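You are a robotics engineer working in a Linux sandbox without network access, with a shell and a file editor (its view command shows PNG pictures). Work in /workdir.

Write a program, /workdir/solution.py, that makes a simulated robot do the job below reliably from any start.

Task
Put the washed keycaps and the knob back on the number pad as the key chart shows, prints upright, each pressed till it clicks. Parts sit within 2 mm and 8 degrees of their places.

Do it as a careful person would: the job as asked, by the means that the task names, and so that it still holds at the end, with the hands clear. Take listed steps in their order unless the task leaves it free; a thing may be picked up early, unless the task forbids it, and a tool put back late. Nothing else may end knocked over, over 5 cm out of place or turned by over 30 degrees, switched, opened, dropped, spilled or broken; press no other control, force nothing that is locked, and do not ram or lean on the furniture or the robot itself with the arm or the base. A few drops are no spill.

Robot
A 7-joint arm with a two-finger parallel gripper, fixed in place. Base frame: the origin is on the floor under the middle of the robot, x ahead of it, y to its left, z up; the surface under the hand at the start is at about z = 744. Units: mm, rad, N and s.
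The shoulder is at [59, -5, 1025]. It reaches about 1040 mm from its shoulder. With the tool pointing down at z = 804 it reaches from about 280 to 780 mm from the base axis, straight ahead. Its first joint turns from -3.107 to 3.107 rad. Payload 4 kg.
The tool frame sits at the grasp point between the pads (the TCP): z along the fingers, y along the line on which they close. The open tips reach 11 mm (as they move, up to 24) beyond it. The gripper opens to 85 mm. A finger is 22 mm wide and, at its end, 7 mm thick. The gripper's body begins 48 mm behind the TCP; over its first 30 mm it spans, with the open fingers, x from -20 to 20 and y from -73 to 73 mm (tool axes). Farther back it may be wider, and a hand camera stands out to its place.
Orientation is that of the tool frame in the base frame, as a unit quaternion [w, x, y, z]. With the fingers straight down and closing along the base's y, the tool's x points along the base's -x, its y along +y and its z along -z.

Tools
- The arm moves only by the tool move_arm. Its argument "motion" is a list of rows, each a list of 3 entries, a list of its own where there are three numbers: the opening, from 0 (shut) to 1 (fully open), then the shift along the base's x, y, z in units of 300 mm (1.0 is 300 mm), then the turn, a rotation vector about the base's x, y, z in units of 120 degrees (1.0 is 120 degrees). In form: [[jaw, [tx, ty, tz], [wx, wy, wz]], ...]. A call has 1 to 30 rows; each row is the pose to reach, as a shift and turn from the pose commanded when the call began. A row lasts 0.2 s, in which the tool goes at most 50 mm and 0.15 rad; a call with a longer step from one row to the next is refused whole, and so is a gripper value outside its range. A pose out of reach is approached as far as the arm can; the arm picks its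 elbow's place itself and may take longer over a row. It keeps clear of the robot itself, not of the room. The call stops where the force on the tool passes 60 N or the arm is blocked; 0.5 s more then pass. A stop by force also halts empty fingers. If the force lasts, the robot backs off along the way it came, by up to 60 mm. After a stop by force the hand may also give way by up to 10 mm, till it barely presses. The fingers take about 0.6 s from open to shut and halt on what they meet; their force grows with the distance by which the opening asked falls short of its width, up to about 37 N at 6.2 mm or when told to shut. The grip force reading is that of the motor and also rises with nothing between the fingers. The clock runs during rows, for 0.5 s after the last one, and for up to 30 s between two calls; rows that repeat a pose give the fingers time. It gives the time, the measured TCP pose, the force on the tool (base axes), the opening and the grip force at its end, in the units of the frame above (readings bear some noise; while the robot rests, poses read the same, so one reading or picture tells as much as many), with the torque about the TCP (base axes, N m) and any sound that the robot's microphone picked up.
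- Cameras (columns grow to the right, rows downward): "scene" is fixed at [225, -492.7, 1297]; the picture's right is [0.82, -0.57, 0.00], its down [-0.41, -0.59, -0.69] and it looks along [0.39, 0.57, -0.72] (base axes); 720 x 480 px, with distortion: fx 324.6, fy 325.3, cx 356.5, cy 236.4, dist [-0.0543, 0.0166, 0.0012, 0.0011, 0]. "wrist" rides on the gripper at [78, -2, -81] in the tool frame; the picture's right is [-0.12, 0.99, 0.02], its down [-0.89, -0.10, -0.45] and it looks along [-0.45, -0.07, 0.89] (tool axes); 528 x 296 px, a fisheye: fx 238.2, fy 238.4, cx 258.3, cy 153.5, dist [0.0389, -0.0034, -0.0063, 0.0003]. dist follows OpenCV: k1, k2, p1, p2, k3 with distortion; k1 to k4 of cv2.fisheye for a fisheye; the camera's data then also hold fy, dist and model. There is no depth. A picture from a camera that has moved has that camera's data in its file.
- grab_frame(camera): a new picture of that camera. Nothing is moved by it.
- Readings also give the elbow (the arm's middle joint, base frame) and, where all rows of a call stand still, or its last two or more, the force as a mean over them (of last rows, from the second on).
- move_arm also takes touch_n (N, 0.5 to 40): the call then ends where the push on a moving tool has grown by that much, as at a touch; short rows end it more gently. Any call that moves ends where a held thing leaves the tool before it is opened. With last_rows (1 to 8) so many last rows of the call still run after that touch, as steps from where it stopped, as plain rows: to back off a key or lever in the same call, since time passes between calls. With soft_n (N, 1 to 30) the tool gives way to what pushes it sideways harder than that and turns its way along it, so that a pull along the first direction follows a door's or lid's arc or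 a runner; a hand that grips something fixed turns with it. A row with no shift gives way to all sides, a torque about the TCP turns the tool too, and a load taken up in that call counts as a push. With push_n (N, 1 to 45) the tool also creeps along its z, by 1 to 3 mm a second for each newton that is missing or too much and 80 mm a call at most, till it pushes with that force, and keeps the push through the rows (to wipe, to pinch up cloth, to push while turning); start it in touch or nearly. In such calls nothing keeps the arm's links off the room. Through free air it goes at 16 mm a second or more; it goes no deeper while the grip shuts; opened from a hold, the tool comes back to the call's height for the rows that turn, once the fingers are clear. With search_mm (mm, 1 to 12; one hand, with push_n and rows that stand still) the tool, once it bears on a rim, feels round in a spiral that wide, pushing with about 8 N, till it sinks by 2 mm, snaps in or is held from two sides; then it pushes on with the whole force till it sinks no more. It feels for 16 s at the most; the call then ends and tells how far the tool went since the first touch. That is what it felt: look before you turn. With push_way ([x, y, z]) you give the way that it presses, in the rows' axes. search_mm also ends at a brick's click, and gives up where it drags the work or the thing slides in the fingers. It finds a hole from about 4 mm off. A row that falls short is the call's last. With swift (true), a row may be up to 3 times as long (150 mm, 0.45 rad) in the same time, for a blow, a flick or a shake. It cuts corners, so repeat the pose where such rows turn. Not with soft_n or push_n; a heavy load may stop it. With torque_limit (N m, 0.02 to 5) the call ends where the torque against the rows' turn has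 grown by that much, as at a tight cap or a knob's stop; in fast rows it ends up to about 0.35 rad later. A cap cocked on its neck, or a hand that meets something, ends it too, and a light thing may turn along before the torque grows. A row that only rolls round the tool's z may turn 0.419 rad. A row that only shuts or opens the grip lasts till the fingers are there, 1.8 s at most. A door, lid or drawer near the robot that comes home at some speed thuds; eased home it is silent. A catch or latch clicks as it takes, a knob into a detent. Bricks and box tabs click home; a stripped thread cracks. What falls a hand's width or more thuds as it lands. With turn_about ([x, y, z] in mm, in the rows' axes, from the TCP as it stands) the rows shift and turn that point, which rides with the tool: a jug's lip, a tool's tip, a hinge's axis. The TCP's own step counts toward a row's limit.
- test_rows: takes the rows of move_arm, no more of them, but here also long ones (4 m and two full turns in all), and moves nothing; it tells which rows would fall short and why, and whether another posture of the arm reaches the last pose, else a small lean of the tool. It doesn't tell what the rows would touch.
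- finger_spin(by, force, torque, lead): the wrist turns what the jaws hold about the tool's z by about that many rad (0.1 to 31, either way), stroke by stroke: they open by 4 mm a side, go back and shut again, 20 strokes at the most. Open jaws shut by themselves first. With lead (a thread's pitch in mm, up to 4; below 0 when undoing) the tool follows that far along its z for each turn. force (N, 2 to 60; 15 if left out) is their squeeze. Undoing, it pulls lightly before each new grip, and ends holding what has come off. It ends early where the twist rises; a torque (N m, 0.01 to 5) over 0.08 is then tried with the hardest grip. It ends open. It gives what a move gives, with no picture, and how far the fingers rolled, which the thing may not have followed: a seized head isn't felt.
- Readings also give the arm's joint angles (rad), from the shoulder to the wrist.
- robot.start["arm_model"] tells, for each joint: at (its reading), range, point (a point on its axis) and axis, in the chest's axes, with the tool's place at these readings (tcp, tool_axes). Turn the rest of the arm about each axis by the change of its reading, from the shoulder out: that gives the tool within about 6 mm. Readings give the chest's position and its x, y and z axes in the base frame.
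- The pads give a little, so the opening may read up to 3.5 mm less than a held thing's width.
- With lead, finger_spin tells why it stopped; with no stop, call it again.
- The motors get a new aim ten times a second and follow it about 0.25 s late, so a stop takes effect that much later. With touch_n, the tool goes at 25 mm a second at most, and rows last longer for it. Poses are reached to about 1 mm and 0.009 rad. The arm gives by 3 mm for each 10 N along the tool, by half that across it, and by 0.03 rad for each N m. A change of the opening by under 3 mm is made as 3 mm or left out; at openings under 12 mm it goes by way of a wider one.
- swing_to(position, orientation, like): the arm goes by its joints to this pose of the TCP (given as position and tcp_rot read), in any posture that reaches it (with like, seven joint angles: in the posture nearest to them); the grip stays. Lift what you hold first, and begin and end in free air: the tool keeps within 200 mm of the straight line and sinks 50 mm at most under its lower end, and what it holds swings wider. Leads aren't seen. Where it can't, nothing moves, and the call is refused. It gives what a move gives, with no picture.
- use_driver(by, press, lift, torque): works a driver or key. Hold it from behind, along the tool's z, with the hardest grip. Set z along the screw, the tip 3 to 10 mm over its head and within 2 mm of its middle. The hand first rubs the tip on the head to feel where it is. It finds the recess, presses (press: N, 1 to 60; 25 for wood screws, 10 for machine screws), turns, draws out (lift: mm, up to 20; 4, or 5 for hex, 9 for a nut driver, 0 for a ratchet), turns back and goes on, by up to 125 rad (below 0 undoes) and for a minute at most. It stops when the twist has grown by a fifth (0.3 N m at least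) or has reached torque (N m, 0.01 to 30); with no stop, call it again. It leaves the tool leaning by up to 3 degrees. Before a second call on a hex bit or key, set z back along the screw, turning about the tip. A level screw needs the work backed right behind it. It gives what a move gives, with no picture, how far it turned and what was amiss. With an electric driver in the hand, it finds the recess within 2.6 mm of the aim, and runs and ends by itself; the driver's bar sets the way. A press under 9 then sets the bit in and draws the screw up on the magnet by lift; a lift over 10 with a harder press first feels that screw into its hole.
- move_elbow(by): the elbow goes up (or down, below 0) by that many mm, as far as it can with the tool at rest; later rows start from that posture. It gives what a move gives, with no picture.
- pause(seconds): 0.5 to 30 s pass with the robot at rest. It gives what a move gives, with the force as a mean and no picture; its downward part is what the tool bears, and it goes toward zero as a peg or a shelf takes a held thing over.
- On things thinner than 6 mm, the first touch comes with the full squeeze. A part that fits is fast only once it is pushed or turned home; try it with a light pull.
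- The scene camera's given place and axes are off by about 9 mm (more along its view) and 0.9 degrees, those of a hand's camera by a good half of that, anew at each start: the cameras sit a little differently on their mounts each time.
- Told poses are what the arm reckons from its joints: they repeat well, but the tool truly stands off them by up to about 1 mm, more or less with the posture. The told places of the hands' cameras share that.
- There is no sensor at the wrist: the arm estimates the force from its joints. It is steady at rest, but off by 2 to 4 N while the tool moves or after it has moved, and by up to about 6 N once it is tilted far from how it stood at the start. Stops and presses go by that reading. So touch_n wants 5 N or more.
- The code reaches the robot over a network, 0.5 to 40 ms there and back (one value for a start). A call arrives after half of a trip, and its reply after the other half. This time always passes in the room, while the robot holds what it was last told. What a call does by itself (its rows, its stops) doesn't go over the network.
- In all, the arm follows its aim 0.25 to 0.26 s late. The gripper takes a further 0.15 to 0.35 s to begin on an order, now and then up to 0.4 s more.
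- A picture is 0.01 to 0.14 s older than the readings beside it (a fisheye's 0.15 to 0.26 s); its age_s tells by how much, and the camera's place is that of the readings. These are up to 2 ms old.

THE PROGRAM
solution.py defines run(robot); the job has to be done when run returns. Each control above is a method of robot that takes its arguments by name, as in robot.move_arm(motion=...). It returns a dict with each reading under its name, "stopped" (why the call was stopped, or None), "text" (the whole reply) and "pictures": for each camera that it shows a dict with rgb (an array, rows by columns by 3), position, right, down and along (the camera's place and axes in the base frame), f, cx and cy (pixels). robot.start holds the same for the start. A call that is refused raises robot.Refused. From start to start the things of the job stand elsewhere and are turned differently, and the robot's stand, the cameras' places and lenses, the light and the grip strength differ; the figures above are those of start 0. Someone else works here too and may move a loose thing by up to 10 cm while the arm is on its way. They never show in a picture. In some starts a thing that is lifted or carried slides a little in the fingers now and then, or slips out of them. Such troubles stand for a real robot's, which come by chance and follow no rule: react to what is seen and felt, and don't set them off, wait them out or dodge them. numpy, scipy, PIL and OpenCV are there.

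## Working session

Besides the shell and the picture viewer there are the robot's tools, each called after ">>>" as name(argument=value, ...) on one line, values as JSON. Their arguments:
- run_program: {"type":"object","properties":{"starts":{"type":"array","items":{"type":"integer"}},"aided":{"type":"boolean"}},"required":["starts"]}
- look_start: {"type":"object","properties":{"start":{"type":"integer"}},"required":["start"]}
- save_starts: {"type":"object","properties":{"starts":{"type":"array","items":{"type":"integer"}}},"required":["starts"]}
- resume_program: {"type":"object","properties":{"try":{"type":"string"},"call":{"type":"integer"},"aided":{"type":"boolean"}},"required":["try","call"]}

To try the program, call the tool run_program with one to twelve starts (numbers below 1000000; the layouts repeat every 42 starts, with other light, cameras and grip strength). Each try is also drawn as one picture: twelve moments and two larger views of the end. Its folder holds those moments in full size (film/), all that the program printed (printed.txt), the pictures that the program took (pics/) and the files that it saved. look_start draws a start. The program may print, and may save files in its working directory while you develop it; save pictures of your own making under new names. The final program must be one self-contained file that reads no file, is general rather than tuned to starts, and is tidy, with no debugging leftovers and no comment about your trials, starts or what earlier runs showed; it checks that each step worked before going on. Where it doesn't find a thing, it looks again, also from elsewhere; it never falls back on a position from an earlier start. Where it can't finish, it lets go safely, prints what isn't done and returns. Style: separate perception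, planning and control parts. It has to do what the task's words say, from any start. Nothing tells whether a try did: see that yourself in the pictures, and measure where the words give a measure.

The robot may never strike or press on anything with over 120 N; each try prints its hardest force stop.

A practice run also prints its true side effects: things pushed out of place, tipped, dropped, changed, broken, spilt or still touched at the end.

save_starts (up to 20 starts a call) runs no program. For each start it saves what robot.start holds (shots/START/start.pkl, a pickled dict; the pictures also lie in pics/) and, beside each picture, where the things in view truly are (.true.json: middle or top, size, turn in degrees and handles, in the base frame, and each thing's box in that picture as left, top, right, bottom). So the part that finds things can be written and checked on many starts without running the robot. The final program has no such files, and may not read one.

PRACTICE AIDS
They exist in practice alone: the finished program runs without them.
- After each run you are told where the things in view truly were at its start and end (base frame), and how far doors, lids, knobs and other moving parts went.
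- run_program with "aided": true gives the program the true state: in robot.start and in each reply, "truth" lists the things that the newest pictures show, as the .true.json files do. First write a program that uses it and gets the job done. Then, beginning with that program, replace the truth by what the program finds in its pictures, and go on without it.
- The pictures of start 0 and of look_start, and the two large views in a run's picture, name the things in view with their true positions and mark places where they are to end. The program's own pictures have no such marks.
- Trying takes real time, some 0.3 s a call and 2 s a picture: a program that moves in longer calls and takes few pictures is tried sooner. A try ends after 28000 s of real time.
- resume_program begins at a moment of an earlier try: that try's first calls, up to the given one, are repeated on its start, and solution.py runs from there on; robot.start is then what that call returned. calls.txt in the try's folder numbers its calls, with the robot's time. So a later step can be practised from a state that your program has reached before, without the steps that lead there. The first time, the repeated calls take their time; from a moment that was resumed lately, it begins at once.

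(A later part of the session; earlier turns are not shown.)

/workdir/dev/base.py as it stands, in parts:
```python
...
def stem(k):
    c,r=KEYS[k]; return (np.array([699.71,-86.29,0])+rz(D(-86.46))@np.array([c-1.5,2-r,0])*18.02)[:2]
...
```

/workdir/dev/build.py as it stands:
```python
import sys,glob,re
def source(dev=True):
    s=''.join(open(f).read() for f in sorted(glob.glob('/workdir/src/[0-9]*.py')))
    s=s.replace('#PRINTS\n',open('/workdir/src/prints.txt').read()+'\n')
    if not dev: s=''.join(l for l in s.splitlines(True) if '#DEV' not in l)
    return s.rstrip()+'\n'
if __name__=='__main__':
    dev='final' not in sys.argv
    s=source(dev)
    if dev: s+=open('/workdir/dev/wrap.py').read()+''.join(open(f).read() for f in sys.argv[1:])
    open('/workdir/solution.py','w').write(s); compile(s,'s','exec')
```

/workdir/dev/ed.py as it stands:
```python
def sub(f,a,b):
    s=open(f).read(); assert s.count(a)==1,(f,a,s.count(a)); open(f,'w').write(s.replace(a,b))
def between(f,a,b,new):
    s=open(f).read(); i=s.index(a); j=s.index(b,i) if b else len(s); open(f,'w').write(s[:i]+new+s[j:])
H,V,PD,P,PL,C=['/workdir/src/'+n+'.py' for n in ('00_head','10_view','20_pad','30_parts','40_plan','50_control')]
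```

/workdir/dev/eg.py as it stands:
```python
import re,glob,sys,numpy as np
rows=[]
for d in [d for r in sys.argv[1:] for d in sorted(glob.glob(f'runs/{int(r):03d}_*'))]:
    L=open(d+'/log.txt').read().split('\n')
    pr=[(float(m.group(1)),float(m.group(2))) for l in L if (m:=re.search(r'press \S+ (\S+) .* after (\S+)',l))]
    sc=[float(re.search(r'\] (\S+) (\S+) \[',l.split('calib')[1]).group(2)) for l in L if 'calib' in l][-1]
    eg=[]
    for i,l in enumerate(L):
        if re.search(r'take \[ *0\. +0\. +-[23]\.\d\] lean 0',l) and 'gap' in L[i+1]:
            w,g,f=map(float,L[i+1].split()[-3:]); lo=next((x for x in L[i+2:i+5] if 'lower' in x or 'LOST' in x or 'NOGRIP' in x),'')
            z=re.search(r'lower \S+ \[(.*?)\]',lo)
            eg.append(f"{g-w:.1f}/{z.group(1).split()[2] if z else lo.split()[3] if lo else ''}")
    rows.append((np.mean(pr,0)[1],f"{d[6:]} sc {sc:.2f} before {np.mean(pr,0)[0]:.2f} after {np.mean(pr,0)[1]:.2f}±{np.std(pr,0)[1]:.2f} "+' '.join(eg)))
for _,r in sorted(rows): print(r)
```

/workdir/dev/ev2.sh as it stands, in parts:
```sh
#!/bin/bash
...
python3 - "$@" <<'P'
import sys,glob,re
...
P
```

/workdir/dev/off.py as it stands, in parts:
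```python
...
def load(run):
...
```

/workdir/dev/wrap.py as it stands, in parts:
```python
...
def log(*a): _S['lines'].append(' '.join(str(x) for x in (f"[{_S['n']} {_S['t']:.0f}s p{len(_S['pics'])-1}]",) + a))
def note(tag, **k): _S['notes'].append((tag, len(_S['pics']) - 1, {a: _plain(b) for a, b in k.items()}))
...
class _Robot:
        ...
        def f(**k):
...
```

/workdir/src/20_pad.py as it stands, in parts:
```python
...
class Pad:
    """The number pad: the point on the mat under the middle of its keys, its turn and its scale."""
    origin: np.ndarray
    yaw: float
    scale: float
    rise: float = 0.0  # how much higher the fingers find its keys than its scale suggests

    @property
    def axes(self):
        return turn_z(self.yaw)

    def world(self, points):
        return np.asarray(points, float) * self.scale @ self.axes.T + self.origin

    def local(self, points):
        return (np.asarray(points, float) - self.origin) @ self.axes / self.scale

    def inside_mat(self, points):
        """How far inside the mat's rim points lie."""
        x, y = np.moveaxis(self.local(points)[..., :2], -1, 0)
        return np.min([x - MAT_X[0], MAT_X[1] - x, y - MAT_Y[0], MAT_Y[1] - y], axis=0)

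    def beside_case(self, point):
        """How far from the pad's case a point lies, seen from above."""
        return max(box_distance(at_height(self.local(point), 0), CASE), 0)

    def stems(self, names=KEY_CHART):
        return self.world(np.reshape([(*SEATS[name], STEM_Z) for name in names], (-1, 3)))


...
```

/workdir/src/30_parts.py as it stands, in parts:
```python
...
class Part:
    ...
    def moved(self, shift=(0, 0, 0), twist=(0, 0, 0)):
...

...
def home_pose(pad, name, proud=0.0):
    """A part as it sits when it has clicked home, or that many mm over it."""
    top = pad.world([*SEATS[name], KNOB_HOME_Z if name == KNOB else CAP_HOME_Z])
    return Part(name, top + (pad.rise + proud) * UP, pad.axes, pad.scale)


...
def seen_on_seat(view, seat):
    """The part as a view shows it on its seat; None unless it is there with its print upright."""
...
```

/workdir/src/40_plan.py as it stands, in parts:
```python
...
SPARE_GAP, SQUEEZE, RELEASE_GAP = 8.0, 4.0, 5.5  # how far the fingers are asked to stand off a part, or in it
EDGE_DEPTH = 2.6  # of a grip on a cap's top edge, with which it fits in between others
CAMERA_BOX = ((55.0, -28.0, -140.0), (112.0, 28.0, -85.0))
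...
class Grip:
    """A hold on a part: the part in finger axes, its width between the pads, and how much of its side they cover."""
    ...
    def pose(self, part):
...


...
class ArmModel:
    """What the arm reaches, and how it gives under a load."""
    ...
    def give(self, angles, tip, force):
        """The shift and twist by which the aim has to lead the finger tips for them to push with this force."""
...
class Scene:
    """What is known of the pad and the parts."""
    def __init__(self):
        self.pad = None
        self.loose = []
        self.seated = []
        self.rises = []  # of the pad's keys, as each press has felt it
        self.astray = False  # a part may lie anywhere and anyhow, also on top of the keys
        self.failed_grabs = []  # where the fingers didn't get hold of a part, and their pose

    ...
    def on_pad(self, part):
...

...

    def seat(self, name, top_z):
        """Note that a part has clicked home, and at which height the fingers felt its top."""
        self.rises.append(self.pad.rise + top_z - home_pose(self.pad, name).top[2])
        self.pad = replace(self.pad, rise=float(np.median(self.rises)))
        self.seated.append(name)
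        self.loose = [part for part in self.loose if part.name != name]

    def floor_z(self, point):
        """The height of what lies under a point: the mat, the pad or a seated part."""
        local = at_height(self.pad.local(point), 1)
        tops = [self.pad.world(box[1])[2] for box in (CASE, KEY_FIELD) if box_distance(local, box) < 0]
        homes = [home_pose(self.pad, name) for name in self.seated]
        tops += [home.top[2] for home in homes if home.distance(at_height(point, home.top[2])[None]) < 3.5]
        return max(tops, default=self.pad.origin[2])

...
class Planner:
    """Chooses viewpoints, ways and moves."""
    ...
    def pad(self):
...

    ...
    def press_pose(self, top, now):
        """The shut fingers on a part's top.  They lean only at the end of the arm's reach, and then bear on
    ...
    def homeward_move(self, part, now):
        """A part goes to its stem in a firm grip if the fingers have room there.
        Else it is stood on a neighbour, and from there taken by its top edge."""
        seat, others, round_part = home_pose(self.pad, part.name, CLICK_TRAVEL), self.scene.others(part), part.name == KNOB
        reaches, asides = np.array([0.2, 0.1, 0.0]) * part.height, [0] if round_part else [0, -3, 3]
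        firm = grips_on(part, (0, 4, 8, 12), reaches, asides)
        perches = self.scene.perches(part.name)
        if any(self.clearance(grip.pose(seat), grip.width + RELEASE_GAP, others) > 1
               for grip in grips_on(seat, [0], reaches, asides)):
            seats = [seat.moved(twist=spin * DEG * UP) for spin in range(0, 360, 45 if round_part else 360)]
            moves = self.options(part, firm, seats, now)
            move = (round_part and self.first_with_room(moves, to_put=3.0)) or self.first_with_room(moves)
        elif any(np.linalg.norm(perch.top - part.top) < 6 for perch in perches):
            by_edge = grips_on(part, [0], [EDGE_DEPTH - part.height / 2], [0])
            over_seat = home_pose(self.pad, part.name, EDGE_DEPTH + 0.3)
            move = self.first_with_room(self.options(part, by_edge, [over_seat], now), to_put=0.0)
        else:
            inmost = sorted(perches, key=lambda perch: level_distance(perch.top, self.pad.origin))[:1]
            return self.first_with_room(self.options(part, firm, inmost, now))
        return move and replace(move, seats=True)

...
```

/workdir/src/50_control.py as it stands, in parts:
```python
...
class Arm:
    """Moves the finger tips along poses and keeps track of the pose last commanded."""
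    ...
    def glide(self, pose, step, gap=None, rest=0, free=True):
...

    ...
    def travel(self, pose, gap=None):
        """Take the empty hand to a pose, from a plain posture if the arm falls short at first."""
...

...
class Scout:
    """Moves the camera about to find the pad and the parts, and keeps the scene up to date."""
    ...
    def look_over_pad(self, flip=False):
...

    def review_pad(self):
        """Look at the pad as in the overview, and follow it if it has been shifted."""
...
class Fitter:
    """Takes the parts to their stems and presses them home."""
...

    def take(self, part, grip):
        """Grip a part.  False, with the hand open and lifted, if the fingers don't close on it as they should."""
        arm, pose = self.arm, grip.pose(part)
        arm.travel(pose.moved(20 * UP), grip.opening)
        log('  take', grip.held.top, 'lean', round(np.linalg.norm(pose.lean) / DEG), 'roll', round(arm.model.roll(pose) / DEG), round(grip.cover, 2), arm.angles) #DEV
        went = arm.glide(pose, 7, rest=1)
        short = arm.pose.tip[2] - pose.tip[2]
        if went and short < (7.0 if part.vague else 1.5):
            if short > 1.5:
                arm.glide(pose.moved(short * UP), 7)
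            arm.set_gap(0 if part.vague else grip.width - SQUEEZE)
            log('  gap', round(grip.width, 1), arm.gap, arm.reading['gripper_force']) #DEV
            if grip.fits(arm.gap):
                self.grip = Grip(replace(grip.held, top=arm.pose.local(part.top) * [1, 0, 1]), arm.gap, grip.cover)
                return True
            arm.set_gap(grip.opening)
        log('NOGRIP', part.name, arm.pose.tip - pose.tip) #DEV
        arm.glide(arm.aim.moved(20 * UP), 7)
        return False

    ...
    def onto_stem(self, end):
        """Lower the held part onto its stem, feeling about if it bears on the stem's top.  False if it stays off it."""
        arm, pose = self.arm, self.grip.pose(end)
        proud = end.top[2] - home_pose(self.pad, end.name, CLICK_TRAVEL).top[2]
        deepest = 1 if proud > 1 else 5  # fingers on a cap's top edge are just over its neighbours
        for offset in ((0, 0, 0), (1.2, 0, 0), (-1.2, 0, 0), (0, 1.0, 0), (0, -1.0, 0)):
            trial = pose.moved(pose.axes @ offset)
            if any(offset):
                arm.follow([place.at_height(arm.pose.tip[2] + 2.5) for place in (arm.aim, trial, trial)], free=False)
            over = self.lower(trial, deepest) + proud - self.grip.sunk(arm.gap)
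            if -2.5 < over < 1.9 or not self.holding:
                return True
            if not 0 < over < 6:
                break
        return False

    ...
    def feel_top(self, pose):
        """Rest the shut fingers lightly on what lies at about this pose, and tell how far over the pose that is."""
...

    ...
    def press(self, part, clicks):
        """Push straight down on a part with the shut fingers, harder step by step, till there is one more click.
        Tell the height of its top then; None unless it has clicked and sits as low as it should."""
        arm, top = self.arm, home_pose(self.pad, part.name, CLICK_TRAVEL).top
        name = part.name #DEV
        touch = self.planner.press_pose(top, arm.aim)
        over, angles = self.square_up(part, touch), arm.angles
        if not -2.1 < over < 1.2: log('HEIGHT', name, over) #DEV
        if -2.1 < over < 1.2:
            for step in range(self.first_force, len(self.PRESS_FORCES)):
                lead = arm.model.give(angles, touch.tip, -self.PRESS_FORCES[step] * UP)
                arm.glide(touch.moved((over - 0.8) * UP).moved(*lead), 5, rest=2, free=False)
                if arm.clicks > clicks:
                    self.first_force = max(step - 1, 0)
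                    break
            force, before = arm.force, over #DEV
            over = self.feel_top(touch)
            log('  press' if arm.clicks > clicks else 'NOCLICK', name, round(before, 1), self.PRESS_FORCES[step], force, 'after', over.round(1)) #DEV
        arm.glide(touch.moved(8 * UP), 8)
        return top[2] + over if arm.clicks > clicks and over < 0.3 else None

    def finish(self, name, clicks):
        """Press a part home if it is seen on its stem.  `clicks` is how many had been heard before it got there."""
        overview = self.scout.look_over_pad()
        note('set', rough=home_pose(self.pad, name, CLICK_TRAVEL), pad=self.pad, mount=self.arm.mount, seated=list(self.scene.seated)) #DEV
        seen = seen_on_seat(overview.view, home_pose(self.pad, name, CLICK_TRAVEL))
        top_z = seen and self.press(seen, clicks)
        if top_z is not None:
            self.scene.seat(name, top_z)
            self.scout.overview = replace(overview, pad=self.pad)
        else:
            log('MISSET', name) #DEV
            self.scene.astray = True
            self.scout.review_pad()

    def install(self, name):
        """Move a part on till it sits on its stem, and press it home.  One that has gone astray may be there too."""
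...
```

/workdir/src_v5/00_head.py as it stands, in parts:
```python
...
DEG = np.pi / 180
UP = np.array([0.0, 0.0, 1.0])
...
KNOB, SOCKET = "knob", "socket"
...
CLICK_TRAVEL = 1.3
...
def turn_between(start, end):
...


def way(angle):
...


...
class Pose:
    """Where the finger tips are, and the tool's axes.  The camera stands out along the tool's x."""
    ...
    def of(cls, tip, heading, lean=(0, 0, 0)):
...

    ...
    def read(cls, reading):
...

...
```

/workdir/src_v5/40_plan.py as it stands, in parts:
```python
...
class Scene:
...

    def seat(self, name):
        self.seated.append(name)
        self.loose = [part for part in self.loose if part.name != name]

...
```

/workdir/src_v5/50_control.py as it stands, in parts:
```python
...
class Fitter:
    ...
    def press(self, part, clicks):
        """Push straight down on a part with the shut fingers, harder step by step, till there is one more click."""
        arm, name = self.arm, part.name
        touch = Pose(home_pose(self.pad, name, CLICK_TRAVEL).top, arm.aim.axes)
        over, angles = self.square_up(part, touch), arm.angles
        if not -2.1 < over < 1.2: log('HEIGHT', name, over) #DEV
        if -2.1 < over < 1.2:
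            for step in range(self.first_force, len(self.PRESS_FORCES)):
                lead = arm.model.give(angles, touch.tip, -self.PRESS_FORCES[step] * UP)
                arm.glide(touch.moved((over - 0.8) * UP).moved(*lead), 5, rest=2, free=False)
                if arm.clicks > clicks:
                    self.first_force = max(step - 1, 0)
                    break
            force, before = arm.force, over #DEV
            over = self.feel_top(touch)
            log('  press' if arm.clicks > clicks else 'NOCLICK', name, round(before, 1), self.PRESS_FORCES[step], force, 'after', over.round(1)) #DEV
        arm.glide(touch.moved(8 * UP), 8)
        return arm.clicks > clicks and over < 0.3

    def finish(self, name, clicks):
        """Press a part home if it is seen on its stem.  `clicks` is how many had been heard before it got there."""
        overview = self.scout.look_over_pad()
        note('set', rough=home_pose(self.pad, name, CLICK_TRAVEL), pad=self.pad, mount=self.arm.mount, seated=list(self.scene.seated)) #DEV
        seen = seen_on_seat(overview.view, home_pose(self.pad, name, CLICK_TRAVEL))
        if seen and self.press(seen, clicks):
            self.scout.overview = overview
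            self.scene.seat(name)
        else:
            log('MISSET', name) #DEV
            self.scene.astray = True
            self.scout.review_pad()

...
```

```bash
cd /workdir && export OMP_NUM_THREADS=1 && python3 dev/eg.py 20; dev/ev2.sh 20; grep -h "press knob" runs/020*/log.txt
```

```text
20_start210 sc 0.95 before -0.27 after -1.34±0.10 -0.3/-0. -0.3/0.1 -0.6/-0.1 -0.6/-0.3 -0.3/-0. -0.3/0.4
20_start163 sc 0.98 before -0.11 after -1.33±0.14 -0.7/-0.7 -0.2/0. -0.7/-0.4 -0.2/0. -0.2/-0.3 -0.2/0.3
20_start168 sc 0.95 before -0.17 after -1.32±0.18 -0.4/-0.5 -0.4/-0. -0.4/0.2 -0.4/0.1 -0.4/0.2 -0.4/0.5
20_start205 sc 0.98 before -0.20 after -1.32±0.17 -0.4/-0.3 -0.4/0.5 -0.4/0.4 -0.4/0.1 -0.4/0.4 -0.7/-0.2 -0.4/-0.4
20_start247 sc 0.98 before -0.21 after -1.29±0.12 -0.3/-0.4 -0.3/-0.2 -0.3/0.3 -0.7/-0.1 -0.3/0.4 -0.3/0. -0.3/0.2
20_start155 sc 0.94 before -0.15 after -1.29±0.51 -0.4/0. -1.1/-0.7 -1.1/-0.9 -0.1/0.5 -0.4/0. -0.4/-0.3
020_start163 knob FAIL takes 3 STOPPED STOPPED NOCLICK MISS MISSET
020_start168 4 ok takes 2 NOGRIP
020_start168 7 ok takes 2 SQUARE
020_start205 + ok takes 2 NOGRIP
020_start205 8 ok takes 4 BACK MISSET SQUARE
020_start247 2 ok takes 3 BACK MISSET
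020_start247 3 ok takes 2 MISS
[437 681s p60]   press knob -0.8 14.0 [ 0.8 -0.9 14.8] after -1.8
[474 776s p65]   press knob -0.4 29.0 [ 0.5 -1.  29.9] after -1.6
[479 753s p74]   press knob -0.3 22.0 [ 5.  -0.8 20.9] after -1.3
[488 777s p68]   press knob -0.6 22.0 [ 0.9 -2.2 24. ] after -1.7
[449 724s p62]   press knob -0.3 29.0 [ 1.6 -0.8 26.9] after -1.4
[459 729s p64]   press knob -0.5 22.0 [-0.1 -0.  20.9] after -1.6
```

```bash
cd /workdir && tail -26 runs/020_start163/log.txt | cut -c1-260; echo; grep -n -A22 "inspect 8 " runs/020_start205/log.txt | head -36 | cut -c1-150; echo;  grep -n -A22 "inspect 2 " runs/020_start247/log.txt | head -30 | cut -c1-150; grep press runs/020_start155/log.txt
```

```text
[456 744s p63]   lower 1 [ 0.3  0.  -0.4] [ 1.8 -0.9  4.2] 18.7
[460 750s p64] inspect knob knob m0.03 i0.00 moved [-0.3  0.2  0. ] -1 lead 1.0  
[461 752s p64]   take [  0.5   0.  -10. ] lean 4 roll 20 0.7 [-0.382, 1.0, -0.014, 1.04, -0.012, 1.037, 0.347]
[463 755s p64]   gap 19.2 18.7 26.3
[465 760s p64]   lower 1 [ 0.2  0.3 -0.5] [ 0.1 -0.3  4. ] 18.7
[469 766s p65]   set knob 0.95
[474 776s p65]   press knob -0.4 29.0 [ 0.5 -1.  29.9] after -1.6
[477 779s p66]   set - m0.09 i1.32 [-0.1  0.1] 0.0
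[477 779s p66]   set + m0.04 i1.93 [-0.1  0. ] 0.0
[477 779s p66]   set Enter m0.07 i1.10 [-0.1  0. ] -0.1
[477 779s p66]   set x m0.04 i2.46 [-0.2  0.1] -0.1
[477 779s p66]   set / m0.04 i2.11 [-0.2  0. ] -0.0
[477 779s p66]   set Num m0.08 i1.47 [-0.1  0. ] -0.3
[477 779s p66]   set 6 m0.04 i2.80 [-0.1  0. ] -0.1
[477 779s p66]   set 5 m0.03 i3.02 [-0.1  0. ] -0.5
[477 779s p66]   set 4 m0.03 i2.94 [-0.1 -0. ] 0.2
[477 779s p66]   set . m0.03 i2.33 [-0.1  0. ] -0.6
[477 779s p66]   set 0 m0.04 i2.58 [-0.1  0. ] -0.1
[477 779s p66]   set 7 m0.03 i3.00 [-0.1  0. ] 0.3
[477 779s p66]   set 8 m0.04 i2.85 [-0.1  0. ] 0.1
[477 779s p66]   set 9 m0.04 i2.56 [-0.2  0. ] -1.3
[477 779s p66]   set 1 m0.03 i2.65 [-0.1  0. ] 0.1
[477 779s p66]   set 2 m0.02 i3.04 [-0.1  0. ] 0.4
[477 779s p66]   set 3 m0.03 i2.75 [-0.2  0. ] -1.3
[477 779s p66]   set knob 0.93
[480 785s p66] cpu 30

88:[287 467s p48] inspect 8 8 m0.06 i2.13 moved [-0.1 -0.4  0. ] 0 lead 1.06  
89-[288 470s p48]   take [-2.3  0.  -7.3] lean 18 roll 12 0.64 [-0.44, 1.22, 0.038, 0.586, -0.115, 1.03, 0.248]
90-[290 472s p48]   gap 17.2 17.6 27.0
91-[292 477s p48]   lower 1 [0.2 0.1 0.1] [-1.1 -0.1  4.1] 17.6
92:[297 483s p49] inspect 8 8 m0.06 i2.27 moved [0.2 2.1 0. ] 1 lead 0.96  
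93-[298 485s p49]   take [ 0.   0.  -7.6] lean 0 roll 23 0.7 [-0.394, 1.108, 0.04, 0.792, -0.04, 1.241, 0.419]
94-[300 488s p49]   gap 16.6 17.3 26.3
95-[302 494s p49]   lower 1 [ 0.4 -0.3 -0.1] [-2.  -0.8  5. ] 17.3
96:[307 499s p50] inspect 8 8 m0.06 i2.52 moved [-0.8  0.1  0. ] 0 lead 1.0  
97-[308 501s p50]   take [ 0.   0.  -2.6] lean 0 roll 99 0.26 [-0.272, 1.045, -0.267, 0.846, 0.241, 1.272, 1.62]
98-[310 503s p50]   gap 15.1 14.7 21.3
99-[312 507s p50]   lower 1 [0.1 0.1 0.5] [-0.6 -0.3  5.3] 14.7
100-[314 510s p50]   lower 1 [-0.  -0.5  0.8] [-0.5  0.2  5. ] 14.7
101-[316 512s p50]   lower 1 [ 0.4 -0.1  0.3] [-2.3 -0.9  4.7] 14.7
102-[318 514s p50]   lower 1 [0.  0.5 0.3] [-0.8 -0.6  2.5] 14.7
103-[320 517s p50]   lower 1 [ 0.3 -0.2  0.3] [-0.4 -0.6  4.2] 14.7
104-[320 517s p50] BACK 8
105-[322 521s p50]   lower 1 [0.1 0.2 0. ] [-1.2 -0.9  3.6] 14.7
106-[327 525s p51]   set None
107-[327 525s p51] MISSET 8
108-[330 532s p52]   again 0.93 [-0.  -0.5  0. ] 0.0
109:[332 534s p53] inspect 8 8 m0.07 i2.36 moved [0.1 0.3 0. ] 0 lead 1.0  
110-[333 536s p53]   take [ 0.   0.  -2.6] lean 0 roll -81 0.26 [-0.065, 1.03, 0.312, 0.873, -0.281, 1.272, -1.271]
111-[335 538s p53]   gap 15.1 14.7 16.1
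112-[337 542s p53]   lower 1 [ 0.  -0.4  0.4] [ 0.8 -0.9  3.5] 14.7
113-[339 545s p53]   lower 1 [ 0.6 -0.1  0.4] [ 0.5 -1.1  3.9] 14.7
114-[341 547s p53]   lower 1 [ 0.5 -0.9  0.4] [-1.3 -3.3  4.4] 14.7
115-[343 550s p53]   lower 1 [ 0.6 -0.4  0.1] [-0.1 -0.7  3.2] 14.7
116-[348 554s p54]   set 8 m0.05 i2.67 [-0.3 -0. ] 2.3
117-[349 556s p54] SQUARE 8 2.3
118-[353 563s p54]   press 8 -0.0 22.0 [ 1.9 -0.1 24. ] after -1.3
119-[356 566s p55] inspect 9 9 m0.05 i2.30 moved [-0.4 -0.5  0. ] 0 lead 1.64  
120-[357 569s p55]   take [ 0.   0.  -7.6] lean 0 roll -45 0.7 [0.089, 1.033, 0.136, 0.965, -0.127, 1.148, -0.707]
121-[359 572s p55]   gap 16.6 17.3 21.3
122-[361 577s p55]   lower 1 [0.9 0.1 0. ] [ 0.5 -0.2  4. ] 16.8
123-[366 581s p56] inspect 9 9 m0.05 i2.68 moved [-0.3 -0.1  0. ] 0 lead 1.0  

122:[365 584s p54] inspect 2 2 m0.02 i2.91 moved [-0.  -0.2  0. ] 0 lead 2.24  
123-[366 586s p54]   take [ 0.   0.  -7.6] lean 0 roll 37 0.7 [-0.045, 1.276, -0.026, 0.415, 0.024, 1.45, 0.644]
124-[368 589s p54]   gap 16.6 16.8 16.5
125-[371 597s p54]   lower 1 [0.3 0.2 0.1] [-1.  -1.   1.8] 16.8
126:[376 602s p55] inspect 2 2 m0.03 i3.31 moved [-0.1  0.6  0. ] 0 lead 1.0  
127-[377 604s p55]   take [ 0.   0.  -2.6] lean 0 roll -80 0.26 [-0.063, 1.035, 0.318, 0.86, -0.286, 1.279, -1.264]
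128-[379 606s p55]   gap 15.1 14.8 14.8
129-[381 610s p55]   lower 1 [ 0.4 -0.2  0.4] [-1.4 -0.9  2.5] 14.8
130-[383 613s p55]   lower 1 [-0.  -0.2  0.3] [-1.6 -0.3  1.6] 14.8
131-[385 615s p55]   lower 1 [ 0.4 -0.2  0.4] [-1.3 -1.3  2.8] 14.8
132-[387 618s p55]   lower 1 [ 0.  -0.4  0.4] [-0.7 -0.4  1.5] 14.8
133-[389 620s p55]   lower 1 [-0.1  0.6  0.3] [-0.1  0.1  1.8] 14.8
134-[389 620s p55] BACK 2
135-[391 624s p55]   lower 1 [-0.4 -0.1  0. ] [-0.9 -0.8  1.3] 14.8
136-[396 629s p56]   set None
137-[396 629s p56] MISSET 2
138-[398 630s p57]   again 0.95 [-0.   0.5  0. ] 0.0
139:[400 632s p58] inspect 2 2 m0.03 i3.19 moved [-0.4 -0.3  0. ] 0 lead 1.0  
140-[401 634s p58]   take [ 0.   0.  -2.6] lean 0 roll -80 0.26 [-0.063, 1.031, 0.316, 0.866, -0.284, 1.279, -1.267]
141-[403 637s p58]   gap 15.1 14.8 16.6
142-[405 641s p58]   lower 1 [0.2 0.1 0. ] [-1.4 -0.1  3.2] 14.8
143-[410 646s p59]   set 2 m0.06 i2.37 [-0.1  0.2] 0.5
144-[414 652s p59]   press 2 -0.3 14.0 [ 0.7 -2.1 14.4] after -1.4
145-[417 656s p60] inspect 3 3 m0.04 i2.20 moved [-0.3 -0.5  0. ] 0 lead 1.12  
146-[418 659s p60]   take [ 0.   0.  -7.6] lean 0 roll -108 0.7 [-0.405, 1.278, 0.405, 0.426, -0.389, 1.471, -1.794]
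147-[420 662s p60]   gap 16.6 17.2 16.2
148-[423 672s p60]   lower 1 [ 0.4 -0.1 -0.1] [ 0.1 -1.   2.1] 16.8
149-[428 677s p61] inspect 3 3 m0.05 i2.66 moved [-0.1  0.   0. ] 0 lead 1.0  
150-[429 679s p61]   take [ 0.   0.  -2.6] lean 0 roll 101 0.26 [-0.288, 1.052, -0.239, 0.826, 0.215, 1.283, 1.665]
151-[431 682s p61]   gap 15.1 14.8 16.0
[62 98s p20]   press - -1.2 22.0 [ 2.4 -1.5 21.1] after -2.3
[81 128s p22]   press + -0.3 29.0 [ 2.  -0.9 29. ] after -1.4
[99 158s p24]   press Enter -0.1 29.0 [ 2.1 -1.4 28.3] after -1.4
[117 189s p26]   press x 0.6 29.0 [ 3.  -2.7 28.9] after -0.4
[134 216s p28]   press / 0.6 22.0 [ 0.9 -0.8 22.9] after -0.6
[152 242s p30]   press Num 0.5 22.0 [ 2.6 -2.9 20.8] after -0.6
[170 272s p32]   press 6 -0.5 22.0 [ 1.2 -2.2 22.9] after -1.4
[189 303s p34]   press 5 0.4 22.0 [ 1.6 -1.4 22.1] after -1.0
[208 332s p36]   press 4 0.1 29.0 [ 2.1 -1.3 28.7] after -0.9
[226 359s p38]   press . 0.1 29.0 [ 2.9 -1.2 28.2] after -1.1
[243 385s p40]   press 0 -0.0 22.0 [ 1.1 -0.4 21.6] after -1.1
[272 430s p43]   press 7 0.1 22.0 [ 3.1 -0.5 20.9] after -1.1
[301 476s p46]   press 8 -0.9 22.0 [ 2.1 -1.2 22.3] after -2.1
[329 517s p49]   press 9 -0.6 29.0 [ 2.3 -2.1 29.2] after -1.8
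[365 568s p52]   press 1 -0.1 22.0 [ 0.8 -1.4 21.8] after -1.1
[394 610s p55]   press 2 0.1 29.0 [ 1.6 -2.1 27.7] after -1.2
[420 652s p58]   press 3 -0.7 22.0 [ 0.6  0.7 21.6] after -1.9
[437 681s p60]   press knob -0.8 14.0 [ 0.8 -0.9 14.8] after -1.8
```

```bash
cd /workdir && export OMP_NUM_THREADS=1 && cat > dev/t32.py <<'P'
import re,glob,sys,pickle,numpy as np
np.set_printoptions(suppress=True,precision=2,linewidth=200)
for d in sys.argv[1:]:
    pics,notes=pickle.load(open(d+'/data.pkl','rb')); rs=[]
    for l in open(d+'/log.txt'):
        if m:=re.search(r'p(\d+)\]   press (\S+) (\S+) .* after (\S+)',l):
            rise=np.median(rs) if rs and int(d[5:8])>=20 else 0
            rs.append(rise+float(m.group(4))+1.3)
            print(m.group(2).ljust(6),round(rs[-1],1),np.array(pics[int(m.group(1))][1]['joint angles']))
P
python3 dev/t32.py runs/020_start155; grep -h -B1 -A3 -E "lower [0-9] \[[^]]* (1\.[5-9]|[2-5]\.[0-9]?) *\]" runs/0{09,1,2}*/log.txt | grep -E "lower|^--" | cut -c1-80 | head -50; grep -n -E "knob|STOPPED|MISS" runs/020_start163/log.txt | cut -c1-250
```

```text
-      -1.0 [-0.35  0.85 -0.44  1.32  0.37  1.05  1.49]
+      -1.1 [-0.34  0.84 -0.41  1.33  0.36  1.03  1.49]
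Enter  -1.1 [-0.35  0.85 -0.42  1.33  0.36  1.04  1.49]
x      -0.2 [ 0.33  0.74  0.44  1.53 -0.36  0.95 -1.29]
/      -0.3 [ 0.33  0.74  0.43  1.52 -0.35  0.95 -1.3 ]
Num    -0.3 [ 0.32  0.74  0.42  1.52 -0.35  0.95 -1.3 ]
6      -0.8 [-0.33  0.84 -0.4   1.33  0.35  1.04  1.51]
5      -0.5 [ 0.32  0.74  0.42  1.52 -0.35  0.95 -1.3 ]
4      -0.2 [ 0.33  0.74  0.44  1.53 -0.36  0.95 -1.29]
.      -0.3 [ 0.33  0.74  0.44  1.52 -0.36  0.95 -1.29]
0      -0.2 [ 0.33  0.74  0.44  1.52 -0.36  0.95 -1.29]
7      -0.1 [ 0.33  0.74  0.43  1.53 -0.35  0.95 -1.3 ]
8      -1.1 [-0.33  0.84 -0.39  1.33  0.34  1.04  1.51]
9      -0.8 [-0.33  0.84 -0.4   1.33  0.34  1.04  1.51]
1      -0.2 [ 0.33  0.75  0.45  1.52 -0.37  0.96 -1.29]
2      -0.2 [ 0.35  0.75  0.47  1.52 -0.38  0.96 -1.28]
3      -0.9 [-0.32  0.84 -0.38  1.33  0.33  1.03  1.52]
knob   -0.8 [-0.3   0.83 -0.33  1.33  0.29  1.03  1.55]
[151 275s p31]   lower 1 [0.8 0.1 1.6] [ 1.3 -0.6  3.8] 16.1
--
[233 411s p40]   lower 1 [-0.2  0.8  2.1] [-1.2  0.2  4.3] 15.6
[235 414s p40]   lower 1 [ 0.3 -0.6  1.5] [-0.5 -0.8  5.1] 15.6
--
[253 444s p42]   lower 1 [0.9 0.1 1.8] [ 2.7 -0.   4.2] 16.1
--
[124 197s p27]   lower 1 [ 0.4 -0.7  1.5] [-0.4 -0.8  3.1] 16.4
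--
[181 286s p33]   lower 1 [0.1 0.5 1.5] [0.1 1.2 2.5] 16.0
--
[200 318s p35]   lower 1 [ 0.3 -1.   2.9] [-1.1  0.   4.9] 15.2
--
[143 220s p29]   lower 1 [ 0.1 -0.1  2.8] [-1.8 -0.5  6.1] 16.3
[145 222s p29]   lower 1 [-0.2 -0.1  1.3] [-0.1 -1.3  3.5] 16.3
--
[180 279s p33]   lower 1 [-0.3  0.7  2.9] [-2.7  0.2  7.4] 15.1
--
[199 309s p35]   lower 1 [0.4 0.4 3.7] [-3.7 -0.8  9.5] 14.4
--
[335 513s p50]   lower 1 [ 0.5 -0.4  3.1] [-1.3 -0.7  8. ] 15.1
--
[175 283s p40]   lower 1 [0.4 0.1 1.5] [-0.   2.6  5.2] 16.4
--
[251 421s p61]   lower 1 [0.7 0.5 5.1] [-3.6 -0.6  7.5] 18.5
--
[121 189s p42]   lower 1 [ 0.5 -0.3  1.6] [-0.4  1.7  2.9] 17.5
--
[216 352s p53]   lower 1 [ 0.2 -0.2  4.9] [-1.3 -0.4  7.5] 14.4
--
[470 768s p87]   lower 1 [1.  0.1 2.6] [-0.1  0.2  6.3] 16.0
--
[144 250s p35]   lower 1 [0.7 0.1 4. ] [-2.3 -1.7  5.4] 18.7
[158 279s p38]   lower 1 [0.3 0.6 2.2] [-0.5 -2.2  1.6] 18.0
[172 310s p41]   lower 1 [ 1.  -0.2  2. ] [-1.   0.9  2.9] 18.0
--
[373 638s p85]   lower 1 [-0.1  0.6  1.5] [-3.   0.   2.1] 18.0
--
[303 508s p67]   lower 1 [0.5 0.1 1.7] [ 1.8 -2.5  5. ] 17.6
--
[503 861s p99]   lower 1 [-0.2  0.   1.6] [ 1.2 -0.8  4.7] 17.6
--
[62 99s p22]   lower 1 [0.6 0.2 4.2] [-2.1 -3.3  8.5] 16.9
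--
[132 229s p34]   lower 1 [ 0.6 -0.4  4.6] [-1.5  1.4 10.8] 16.4
--
[294 543s p68]   lower 1 [-0.2  0.1  4.2] [0.6 0.5 8.4] 13.5
--
[869 1492s p183]   lower 1 [0.6 0.3 2.7] [ 0.7 -1.   7.3] 14.3
--
140:[430 692s p60] inspect knob knob m0.04 i0.00 moved [0.9 0.1 0. ] -12 lead 1.0  
144:[439 710s p61]   set knob 0.93
145:[444 719s p61] STOPPED stopped in row 4: the arm was blocked; the commanded pose is now the measured one [] [-0.26, 1.276, -0.281, 0.412, 0.269, 1.389, 1.511]
146:[445 722s p61] STOPPED stopped in row 12: the arm was blocked; the commanded pose is now the measured one [] [-0.251, 1.288, -0.271, 0.379, 0.269, 1.408, 1.513]
147:[446 724s p61] NOCLICK knob -0.5 43.0 [ 5.  -3.3 46.4] after -0.5
148:[447 724s p61] MISS [-0.3 -0.2 -2.3] [-1.3 -0.9  1.1] [-0.253, 1.281, -0.272, 0.372, 0.264, 1.433, 1.518]
149:[447 724s p61] MISSET knob
153:[451 728s p63] inspect knob knob m0.00 i0.00 moved [0. 0. 0.] 0 lead 1.0 vague 
157:[460 750s p64] inspect knob knob m0.03 i0.00 moved [-0.3  0.2  0. ] -1 lead 1.0  
161:[469 766s p65]   set knob 0.95
162:[474 776s p65]   press knob -0.4 29.0 [ 0.5 -1.  29.9] after -1.6
180:[477 779s p66]   set knob 0.93
```

```bash
cd /workdir && sed -n 140,162p runs/020_start163/log.txt | cut -c1-200; ls runs/020_start163 runs/020_start163/pics | head -20; sed -n 440,449p runs/020_start163/calls.txt | cut -c1-300; grep -B5 "press knob" runs/020_start2{05,47}/log.txt | cut -c1-200
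```

```text
[430 692s p60] inspect knob knob m0.04 i0.00 moved [0.9 0.1 0. ] -12 lead 1.0  
[431 695s p60]   take [  1.   0. -10.] lean 8 roll -8 0.7 [0.119, 1.244, -0.049, 0.494, 0.068, 1.267, -0.162]
[433 697s p60]   gap 19.2 19.2 26.5
[435 703s p60]   lower 1 [ 0.4  0.3 -0.2] [ 0.9 -1.3  3.9] 19.2
[439 710s p61]   set knob 0.93
[444 719s p61] STOPPED stopped in row 4: the arm was blocked; the commanded pose is now the measured one [] [-0.26, 1.276, -0.281, 0.412, 0.269, 1.389, 1.511]
[445 722s p61] STOPPED stopped in row 12: the arm was blocked; the commanded pose is now the measured one [] [-0.251, 1.288, -0.271, 0.379, 0.269, 1.408, 1.513]
[446 724s p61] NOCLICK knob -0.5 43.0 [ 5.  -3.3 46.4] after -0.5
[447 724s p61] MISS [-0.3 -0.2 -2.3] [-1.3 -0.9  1.1] [-0.253, 1.281, -0.272, 0.372, 0.264, 1.433, 1.518]
[447 724s p61] MISSET knob
[449 727s p62]   again 0.99 [0. 0. 0.] 0.0
[451 728s p63]   again 0.99 [0. 0. 0.] 0.0
[451 728s p63] change 644 [24.8 67.8 25. ]
[451 728s p63] inspect knob knob m0.00 i0.00 moved [0. 0. 0.] 0 lead 1.0 vague 
[452 736s p63]   take [  1.5   0.  -11.3] lean 12 roll 30 0.79 [-0.3, 1.101, -0.131, 0.791, 0.014, 1.073, 0.511]
[454 738s p63]   gap 19.4 18.7 68.4
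[456 744s p63]   lower 1 [ 0.3  0.  -0.4] [ 1.8 -0.9  4.2] 18.7
[460 750s p64] inspect knob knob m0.03 i0.00 moved [-0.3  0.2  0. ] -1 lead 1.0  
[461 752s p64]   take [  0.5   0.  -10. ] lean 4 roll 20 0.7 [-0.382, 1.0, -0.014, 1.04, -0.012, 1.037, 0.347]
[463 755s p64]   gap 19.2 18.7 26.3
[465 760s p64]   lower 1 [ 0.2  0.3 -0.5] [ 0.1 -0.3  4. ] 18.7
[469 766s p65]   set knob 0.95
[474 776s p65]   press knob -0.4 29.0 [ 0.5 -1.  29.9] after -1.6
runs/020_start163:
calls.txt
data.pkl
film
film.png
log.txt
pics
printed.txt
solution.py

runs/020_start163/pics:
000_scene.json
000_scene.png
000_wrist.json
000_wrist.png
004_wrist.json
004_wrist.png
006_wrist.json
006_wrist.png
008_wrist.json
440 712.0 s move_arm
441 713.7 s move_arm
442 715.6 s move_arm
443 717.0 s move_arm
444 718.8 s move_arm
445 722.2 s move_arm
446 723.6 s move_arm
447 724.5 s move_arm
448 726.6 s move_arm
449 726.7 s grab_frame
runs/020_start205/log.txt-[475 752s p67] inspect knob knob m0.06 i0.00 moved [ 0.4 -0.3  0. ] 5 lead 1.0  
runs/020_start205/log.txt-[476 754s p67]   take [  1.   0. -10.] lean 8 roll 43 0.7 [0.051, 1.314, -0.183, 0.344, 0.08, 1.388, 0.74]
runs/020_start205/log.txt-[478 756s p67]   gap 19.2 19.2 18.3
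runs/020_start205/log.txt-[480 762s p67]   lower 1 [ 0.1 -0.5 -0.5] [-0.7 -1.1  2.4] 19.2
runs/020_start205/log.txt-[484 769s p68]   set knob 0.88
runs/020_start205/log.txt:[488 777s p68]   press knob -0.6 22.0 [ 0.9 -2.2 24. ] after -1.7
--
runs/020_start247/log.txt-[445 702s p63] inspect knob knob m0.05 i0.00 moved [ 0.  -0.1  0. ] -15 lead 1.0  
runs/020_start247/log.txt-[446 705s p63]   take [  1.   0. -10.] lean 8 roll -7 0.7 [0.145, 1.236, 0.082, 0.508, -0.065, 1.26, -0.101]
runs/020_start247/log.txt-[448 707s p63]   gap 19.2 19.2 18.5
runs/020_start247/log.txt-[450 714s p63]   lower 1 [ 0.3 -0.7 -0.3] [-0.7 -0.4  2.1] 19.2
runs/020_start247/log.txt-[454 720s p64]   set knob 0.93
runs/020_start247/log.txt:[459 729s p64]   press knob -0.5 22.0 [-0.1 -0.  20.9] after -1.6
```

```bash
cd /workdir && export OMP_NUM_THREADS=1 && python3 - <<'P'
exec(open('/workdir/dev/ed.py').read())
sub(PD,'''    rise: float = 0.0  # how much higher the fingers find its keys than its scale suggests
''','')
sub(P,"(pad.rise + proud)","proud")
sub(PL,"EDGE_DEPTH + 0.3)","EDGE_DEPTH + 0.4)")
sub(PL,"EDGE_DEPTH = 2.6 ","EDGE_DEPTH = 2.5 ")
sub(PL,'''        self.rises = []  # of the pad's keys, as each press has felt it
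''','''        self.rises = []  # how much higher than expected the fingers felt each seated part, with their heading
''')
between(PL,"    def seat(self, name, top_z):","        self.seated.append(name)","    def seat(self, name):\n")
sub(PL,'''    def floor_z(self, point):''','''    def as_felt(self, pose):
        """A pose of the hand on the pad, raised by what the fingers have felt there with the wrist turned alike."""
        if not self.rises:
            return pose
        rises, headings = np.transpose(self.rises)
        return pose.moved(np.average(rises, weights=1.01 + np.cos(headings - pose.heading)) * UP)

    def floor_z(self, point):''')
sub(C,'''        """Push straight down on a part with the shut fingers, harder step by step, till there is one more click.
        Tell the height of its top then; None unless it has clicked and sits as low as it should."""
        arm, top = self.arm, home_pose(self.pad, part.name, CLICK_TRAVEL).top
        name = part.name #DEV
        touch = self.planner.press_pose(top, arm.aim)
''','''        """Push straight down on a part with the shut fingers, harder step by step, till there is one more click."""
        arm = self.arm
        name = part.name #DEV
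        touch = self.planner.press_pose(home_pose(self.pad, part.name, CLICK_TRAVEL).top, arm.aim)
''')
sub(C,"        return top[2] + over if arm.clicks > clicks and over < 0.3 else None\n","""        home = arm.clicks > clicks and over < 0.3
        if home:
            self.scene.rises.append((over + CLICK_TRAVEL, touch.heading))
        return home
""")
sub(C,'''        top_z = seen and self.press(seen, clicks)
        if top_z is not None:
            self.scene.seat(name, top_z)
            self.scout.overview = replace(overview, pad=self.pad)''','''        if seen and self.press(seen, clicks):
            self.scout.overview = overview
            self.scene.seat(name)''')
sub(C,'''    def take(self, part, grip):''','''    def hand_pose(self, grip, part):
        return self.scene.as_felt(grip.pose(part)) if self.scene.on_pad(part) else grip.pose(part)

    def take(self, part, grip):''')
sub(C,"arm, pose = self.arm, grip.pose(part)\n","arm, pose = self.arm, self.hand_pose(grip, part)\n")
sub(C,"""                self.grip = Grip(replace(grip.held, top=arm.pose.local(part.top) * [1, 0, 1]), arm.gap, grip.cover)
""","""                top = arm.pose.local(pose.world(grip.held.top)) * [1, 0, 1]
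                self.grip = Grip(replace(grip.held, top=top), arm.gap, grip.cover)
""")
sub(C,"arm, pose = self.arm, self.grip.pose(end)\n","arm, pose = self.arm, self.hand_pose(self.grip, end)\n")
sub(C,"if -2.5 < over < 1.9 or not self.holding:","if -2.5 < over < max(1.9, proud + 0.8) or not self.holding:")
P
grep calib runs/020_start163/log.txt
cat > dev/hook_knob.py <<'P'

def _run(robot):
    scene = Scene(); scene.pad = Pad(np.array(PADO), PADY * DEG, PADS)
    pl = Planner(scene, ArmModel(robot.start if 'arm_model' in robot.start else START0), None); arm = Arm(robot, pl); f = Fitter(Scout(arm))
    top = home_pose(scene.pad, KNOB, CLICK_TRAVEL).top
    bearing = pl.model.bearing(top); outward = way(bearing)
    for lean, off, side in TRIALS:
        lean *= DEG
        touch = Pose.of(top + off * outward + 5.5 * lean * UP + side * np.cross(UP, outward), bearing + np.pi / 2, lean * np.cross(outward, UP))
        arm.travel(touch.moved(8 * UP), gap=0)
        over, angles = f.feel_top(touch), arm.angles
        def rep(t): print(t, 'tip', touch.local(arm.pose.tip), 'tilt', touch.axes.T @ turn_between(touch.axes, arm.pose.axes) / DEG, 'F', arm.force @ touch.axes, 'T', np.array(arm.reading['wrist_torque']) @ touch.axes * 1000, arm.clicks, arm.reading['stopped'])
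        rep(f'trial {lean/DEG:.1f} {off} {side}')
        for F in (14, 22, 29, 36):
            lead = arm.model.give(angles, touch.tip, -F * UP)
            arm.glide(touch.moved((over - 0.8) * UP).moved(*lead), 5, rest=2, free=False); rep(F)
            if arm.clicks: break
        f.feel_top(touch); arm.glide(touch.moved(8 * UP), 8)
        if arm.clicks: break
P
```

```text
[23 31s p10] calib 11 [ 709.5 -125.1  754.1] -90.75 0.9762 [-2.1 -1.8  1.8] [-0.3  0.1  0.1] res 1.0 0.35
[40 60s p17] calib 11 [ 709.5 -125.1  753.8] -90.75 0.9763 [-2.1 -1.9  2.1] [-0.3  0.1  0.1] res 1.0 0.35
```

```bash
cd /workdir && export OMP_NUM_THREADS=1 && python3 - <<'P'
import pickle
st=pickle.load(open('shots/37/start.pkl','rb'))
import numpy as np
s={k:(np.asarray(st[k]).tolist() if k!='arm_model' else {a:np.asarray(b).tolist() for a,b in st[k].items()}) for k in ('arm_model','chest position','chest axes')}
open('dev/hook_knob0.py','w').write(f"\nSTART0={s!r}\nPADO,PADY,PADS=[709.5,-125.1,753.8],-90.75,0.9763\n")
P
echo "TRIALS=[(4,5.5,0),(4,7,0),(2.5,3,0),(2.5,0,0)]" > dev/hook_knob1.py; python3 dev/build.py dev/hook_knob0.py dev/hook_knob1.py dev/hook_knob.py
```

```text
(no output)
```

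>>> resume_program(try="020_start163", call=438)

```text
start 163: the program ran to its end; ended at 722 s after 7 calls; force stops 0; side effects: the hand isn't clear of pad knob; picture: runs/021_start163/film.png
truly, at the start (base frame, mm): keycap middle [647.0, -318.0, 759.0], turned -30.0 degrees; keycap middle [658.0, -273.0, 759.0], turned -21.0 degrees; keycap middle [647.0, 28.0, 759.0], turned 49.0 degrees; keycap middle [779.0, -283.0, 759.0], turned 119.0 degrees; long keycap middle [639.0, -205.0, 759.0], turned -156.0 degrees; long keycap middle [702.0, -265.0, 759.0], turned -73.0 degrees; wide keycap middle [804.0, -217.0, 759.0], turned 163.0 degrees; keycap middle [646.0, 72.0, 759.0], turned 157.0 degrees; keycap middle [719.0, -33.0, 759.0], turned 42.0 degrees; keycap middle [775.0, -28.0, 759.0], turned 35.0 degrees; keycap middle [695.0, -328.0, 759.0], turned 44.0 degrees; keycap middle [703.0, -216.0, 759.0], turned 98.0 degrees; keycap middle [630.0, -22.0, 759.0], turned 78.0 degrees; keycap middle [710.0, 95.0, 759.0], turned 18.0 degrees; keycap middle [809.0, 29.0, 759.0], turned 23.0 degrees; keycap middle [787.0, -327.0, 759.0], turned 166.0 degrees
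truly, at the end (base frame, mm): keycap middle [747.0, -98.0, 780.0], turned -91.0 degrees; keycap middle [747.0, -116.0, 780.0], turned -91.0 degrees; keycap middle [747.0, -135.0, 780.0], turned -91.0 degrees; keycap middle [746.0, -153.0, 780.0], turned -91.0 degrees; long keycap middle [719.0, -153.0, 780.0], turned -91.0 degrees; long keycap middle [681.0, -152.0, 780.0], turned -91.0 degrees; wide keycap middle [673.0, -106.0, 780.0], turned -91.0 degrees; keycap middle [672.0, -134.0, 780.0], turned -91.0 degrees; keycap middle [691.0, -97.0, 780.0], turned -91.0 degrees; keycap middle [691.0, -115.0, 780.0], turned -91.0 degrees; keycap middle [691.0, -134.0, 780.0], turned -92.0 degrees; keycap middle [710.0, -97.0, 780.0], turned -91.0 degrees; keycap middle [710.0, -116.0, 780.0], turned -91.0 degrees; keycap middle [710.0, -134.0, 780.0], turned -91.0 degrees; keycap middle [729.0, -97.0, 780.0], turned -90.0 degrees; keycap middle [728.0, -116.0, 780.0], turned -91.0 degrees
trial 4.0 5.5 0 tip [0.1 0.2 0.6] tilt [-0.3  0.   0. ] F [ 0.   0.  -5.2] T [ 15.4 -27.8  58.2] 0 None
14 tip [ 0.3 -0.1  1.4] tilt [-0.1  0.2  0.1] F [ -0.1   3.8 -16.6] T [189.1  66.   94.8] 0 None
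22 tip [0.  0.5 2.1] tilt [-0.1  0.1  0.2] F [  0.5   5.7 -21.9] T [115.3 -39.4  67.4] 0 None
29 tip [ 0.  -0.2  2.3] tilt [-0.1  0.2  0.3] F [ -0.2   6.3 -30.1] T [245.7  46.   63.4] 1 None
{}
```

```bash
cd /workdir && sed -i 's/for F in (14, 22, 29, 36)/for F in FORCES/' dev/hook_knob.py && echo "FORCES=(22,29,36);TRIALS=[(4,3,0),(4,9,0),(4,5.5,0),(4,7,0),(2.5,3,0),(2.5,0,0)]" > dev/hook_knob1.py; python3 dev/build.py dev/hook_knob0.py dev/hook_knob1.py dev/hook_knob.py
```

```text
(no output)
```

>>> resume_program(try="020_start163", call=438)

```text
start 163: the program ran to its end; ended at 721 s after 6 calls; force stops 0; side effects: the hand isn't clear of pad knob; picture: runs/022_start163/film.png
truly, at the start (base frame, mm): keycap middle [647.0, -318.0, 759.0], turned -30.0 degrees; keycap middle [658.0, -273.0, 759.0], turned -21.0 degrees; keycap middle [647.0, 28.0, 759.0], turned 49.0 degrees; keycap middle [779.0, -283.0, 759.0], turned 119.0 degrees; long keycap middle [639.0, -205.0, 759.0], turned -156.0 degrees; long keycap middle [702.0, -265.0, 759.0], turned -73.0 degrees; wide keycap middle [804.0, -217.0, 759.0], turned 163.0 degrees; keycap middle [646.0, 72.0, 759.0], turned 157.0 degrees; keycap middle [719.0, -33.0, 759.0], turned 42.0 degrees; keycap middle [775.0, -28.0, 759.0], turned 35.0 degrees; keycap middle [695.0, -328.0, 759.0], turned 44.0 degrees; keycap middle [703.0, -216.0, 759.0], turned 98.0 degrees; keycap middle [630.0, -22.0, 759.0], turned 78.0 degrees; keycap middle [710.0, 95.0, 759.0], turned 18.0 degrees; keycap middle [809.0, 29.0, 759.0], turned 23.0 degrees; keycap middle [787.0, -327.0, 759.0], turned 166.0 degrees
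truly, at the end (base frame, mm): keycap middle [747.0, -97.0, 780.0], turned -91.0 degrees; keycap middle [747.0, -116.0, 780.0], turned -91.0 degrees; keycap middle [747.0, -135.0, 780.0], turned -91.0 degrees; keycap middle [746.0, -153.0, 780.0], turned -91.0 degrees; long keycap middle [719.0, -153.0, 780.0], turned -91.0 degrees; long keycap middle [681.0, -152.0, 780.0], turned -91.0 degrees; wide keycap middle [673.0, -106.0, 780.0], turned -91.0 degrees; keycap middle [672.0, -134.0, 780.0], turned -91.0 degrees; keycap middle [691.0, -97.0, 780.0], turned -91.0 degrees; keycap middle [691.0, -115.0, 780.0], turned -91.0 degrees; keycap middle [691.0, -134.0, 780.0], turned -92.0 degrees; keycap middle [710.0, -97.0, 780.0], turned -91.0 degrees; keycap middle [710.0, -116.0, 780.0], turned -91.0 degrees; keycap middle [710.0, -134.0, 780.0], turned -91.0 degrees; keycap middle [729.0, -97.0, 780.0], turned -90.0 degrees; keycap middle [728.0, -116.0, 780.0], turned -91.0 degrees
trial 4.0 3 0 tip [0.1 0.3 0.7] tilt [-0.3  0.   0. ] F [ 0.3 -0.6 -4.4] T [-18.6 -89.9  23.8] 0 None
22 tip [ 0.2 -0.4  1.5] tilt [-0.1  0.3  0.3] F [ -1.3   4.3 -23. ] T [-80.2 201.1   4. ] 0 None
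29 tip [ 0.1 -0.1  2.3] tilt [-0.2  0.1  0.5] F [ -1.2   5.6 -28.7] T [-95.6 228.3 -44.2] 1 None
{}
```

```bash
cd /workdir && export OMP_NUM_THREADS=1 && python3 - <<'P'
exec(open('/workdir/dev/ed.py').read())
between(C,"    def finish(self, name, clicks):","    def install(self, name):",'''    def finish(self, name, clicks):
        """Press a part home if it is seen on its stem.  `clicks` is how many had been heard before it got there."""
        for _ in range(2):
            overview = self.scout.look_over_pad()
            note('set', rough=home_pose(self.pad, name, CLICK_TRAVEL), pad=self.pad, mount=self.arm.mount, seated=list(self.scene.seated)) #DEV
            seen = seen_on_seat(overview.view, home_pose(self.pad, name, CLICK_TRAVEL))
            if seen is None:
                break
            if self.press(seen, clicks):
                self.scout.overview = overview
                self.scene.seat(name)
                return
            self.first_force = 0
        log('MISSET', name) #DEV
        self.scene.astray = True
        self.scout.review_pad()

''')
P
python3 dev/build.py; dev/ev2.sh 20:168=4 20:205=+
```

```text
[p37] inspect 4 4 m0.03 i2.54 moved [-0.9 -0.1  0. ] -1 lead 2.27
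[p37]   take [ 0.   0.  -6.3] lean 0 roll 87 0.61 
[p37]   gap 15.9 12.0 0.1
[p37] NOGRIP 4 [0.2 0.4 0.1]
[p40] inspect 4 None [-120.6    2.2   11. ]
[p41]   again 1.0 [0. 0. 0.] 0.0
[p48] survey 10 lacks [] vague [] unsure []
[p49] inspect 4 4 m0.02 i2.91 moved [ 0.1 -0.1  0. ] 0 lead 2.61
[p49]   take [ 0.   0.  -6.3] lean 0 roll 85 0.61 
[p49]   gap 15.9 15.7 18.2
[p50]   set 4 m0.03 i3.01 [0.1 0.4] 0.5
[p50]   press 4 -0.0 22.0 [ 4.5 -0.8 20.3] after -1.2
[p21] inspect + + m0.07 i1.36 moved [0.4 0.8 0. ] 0 lead 1.32
[p21]   take [ 0.   0.  -6.5] lean 0 roll -47 0.64 
[p21]   gap 16.3 12.0 0.0
[p21] NOGRIP + [0.  0.2 0. ]
[p24] inspect + None [ 82.4 -71.1  11. ]
[p25] inspect + + m0.06 i1.49 moved [-0.1 -0.1  0. ] 0 lead 1.44
[p25]   take [ 0.   0.  -6.5] lean 0 roll -49 0.64 
[p25]   gap 16.3 16.3 18.9
[p26]   set + m0.06 i1.85 [0.5 0.3] -0.2
[p26]   press + -0.2 29.0 [ 0.6  0.5 29.2] after -1.2
```

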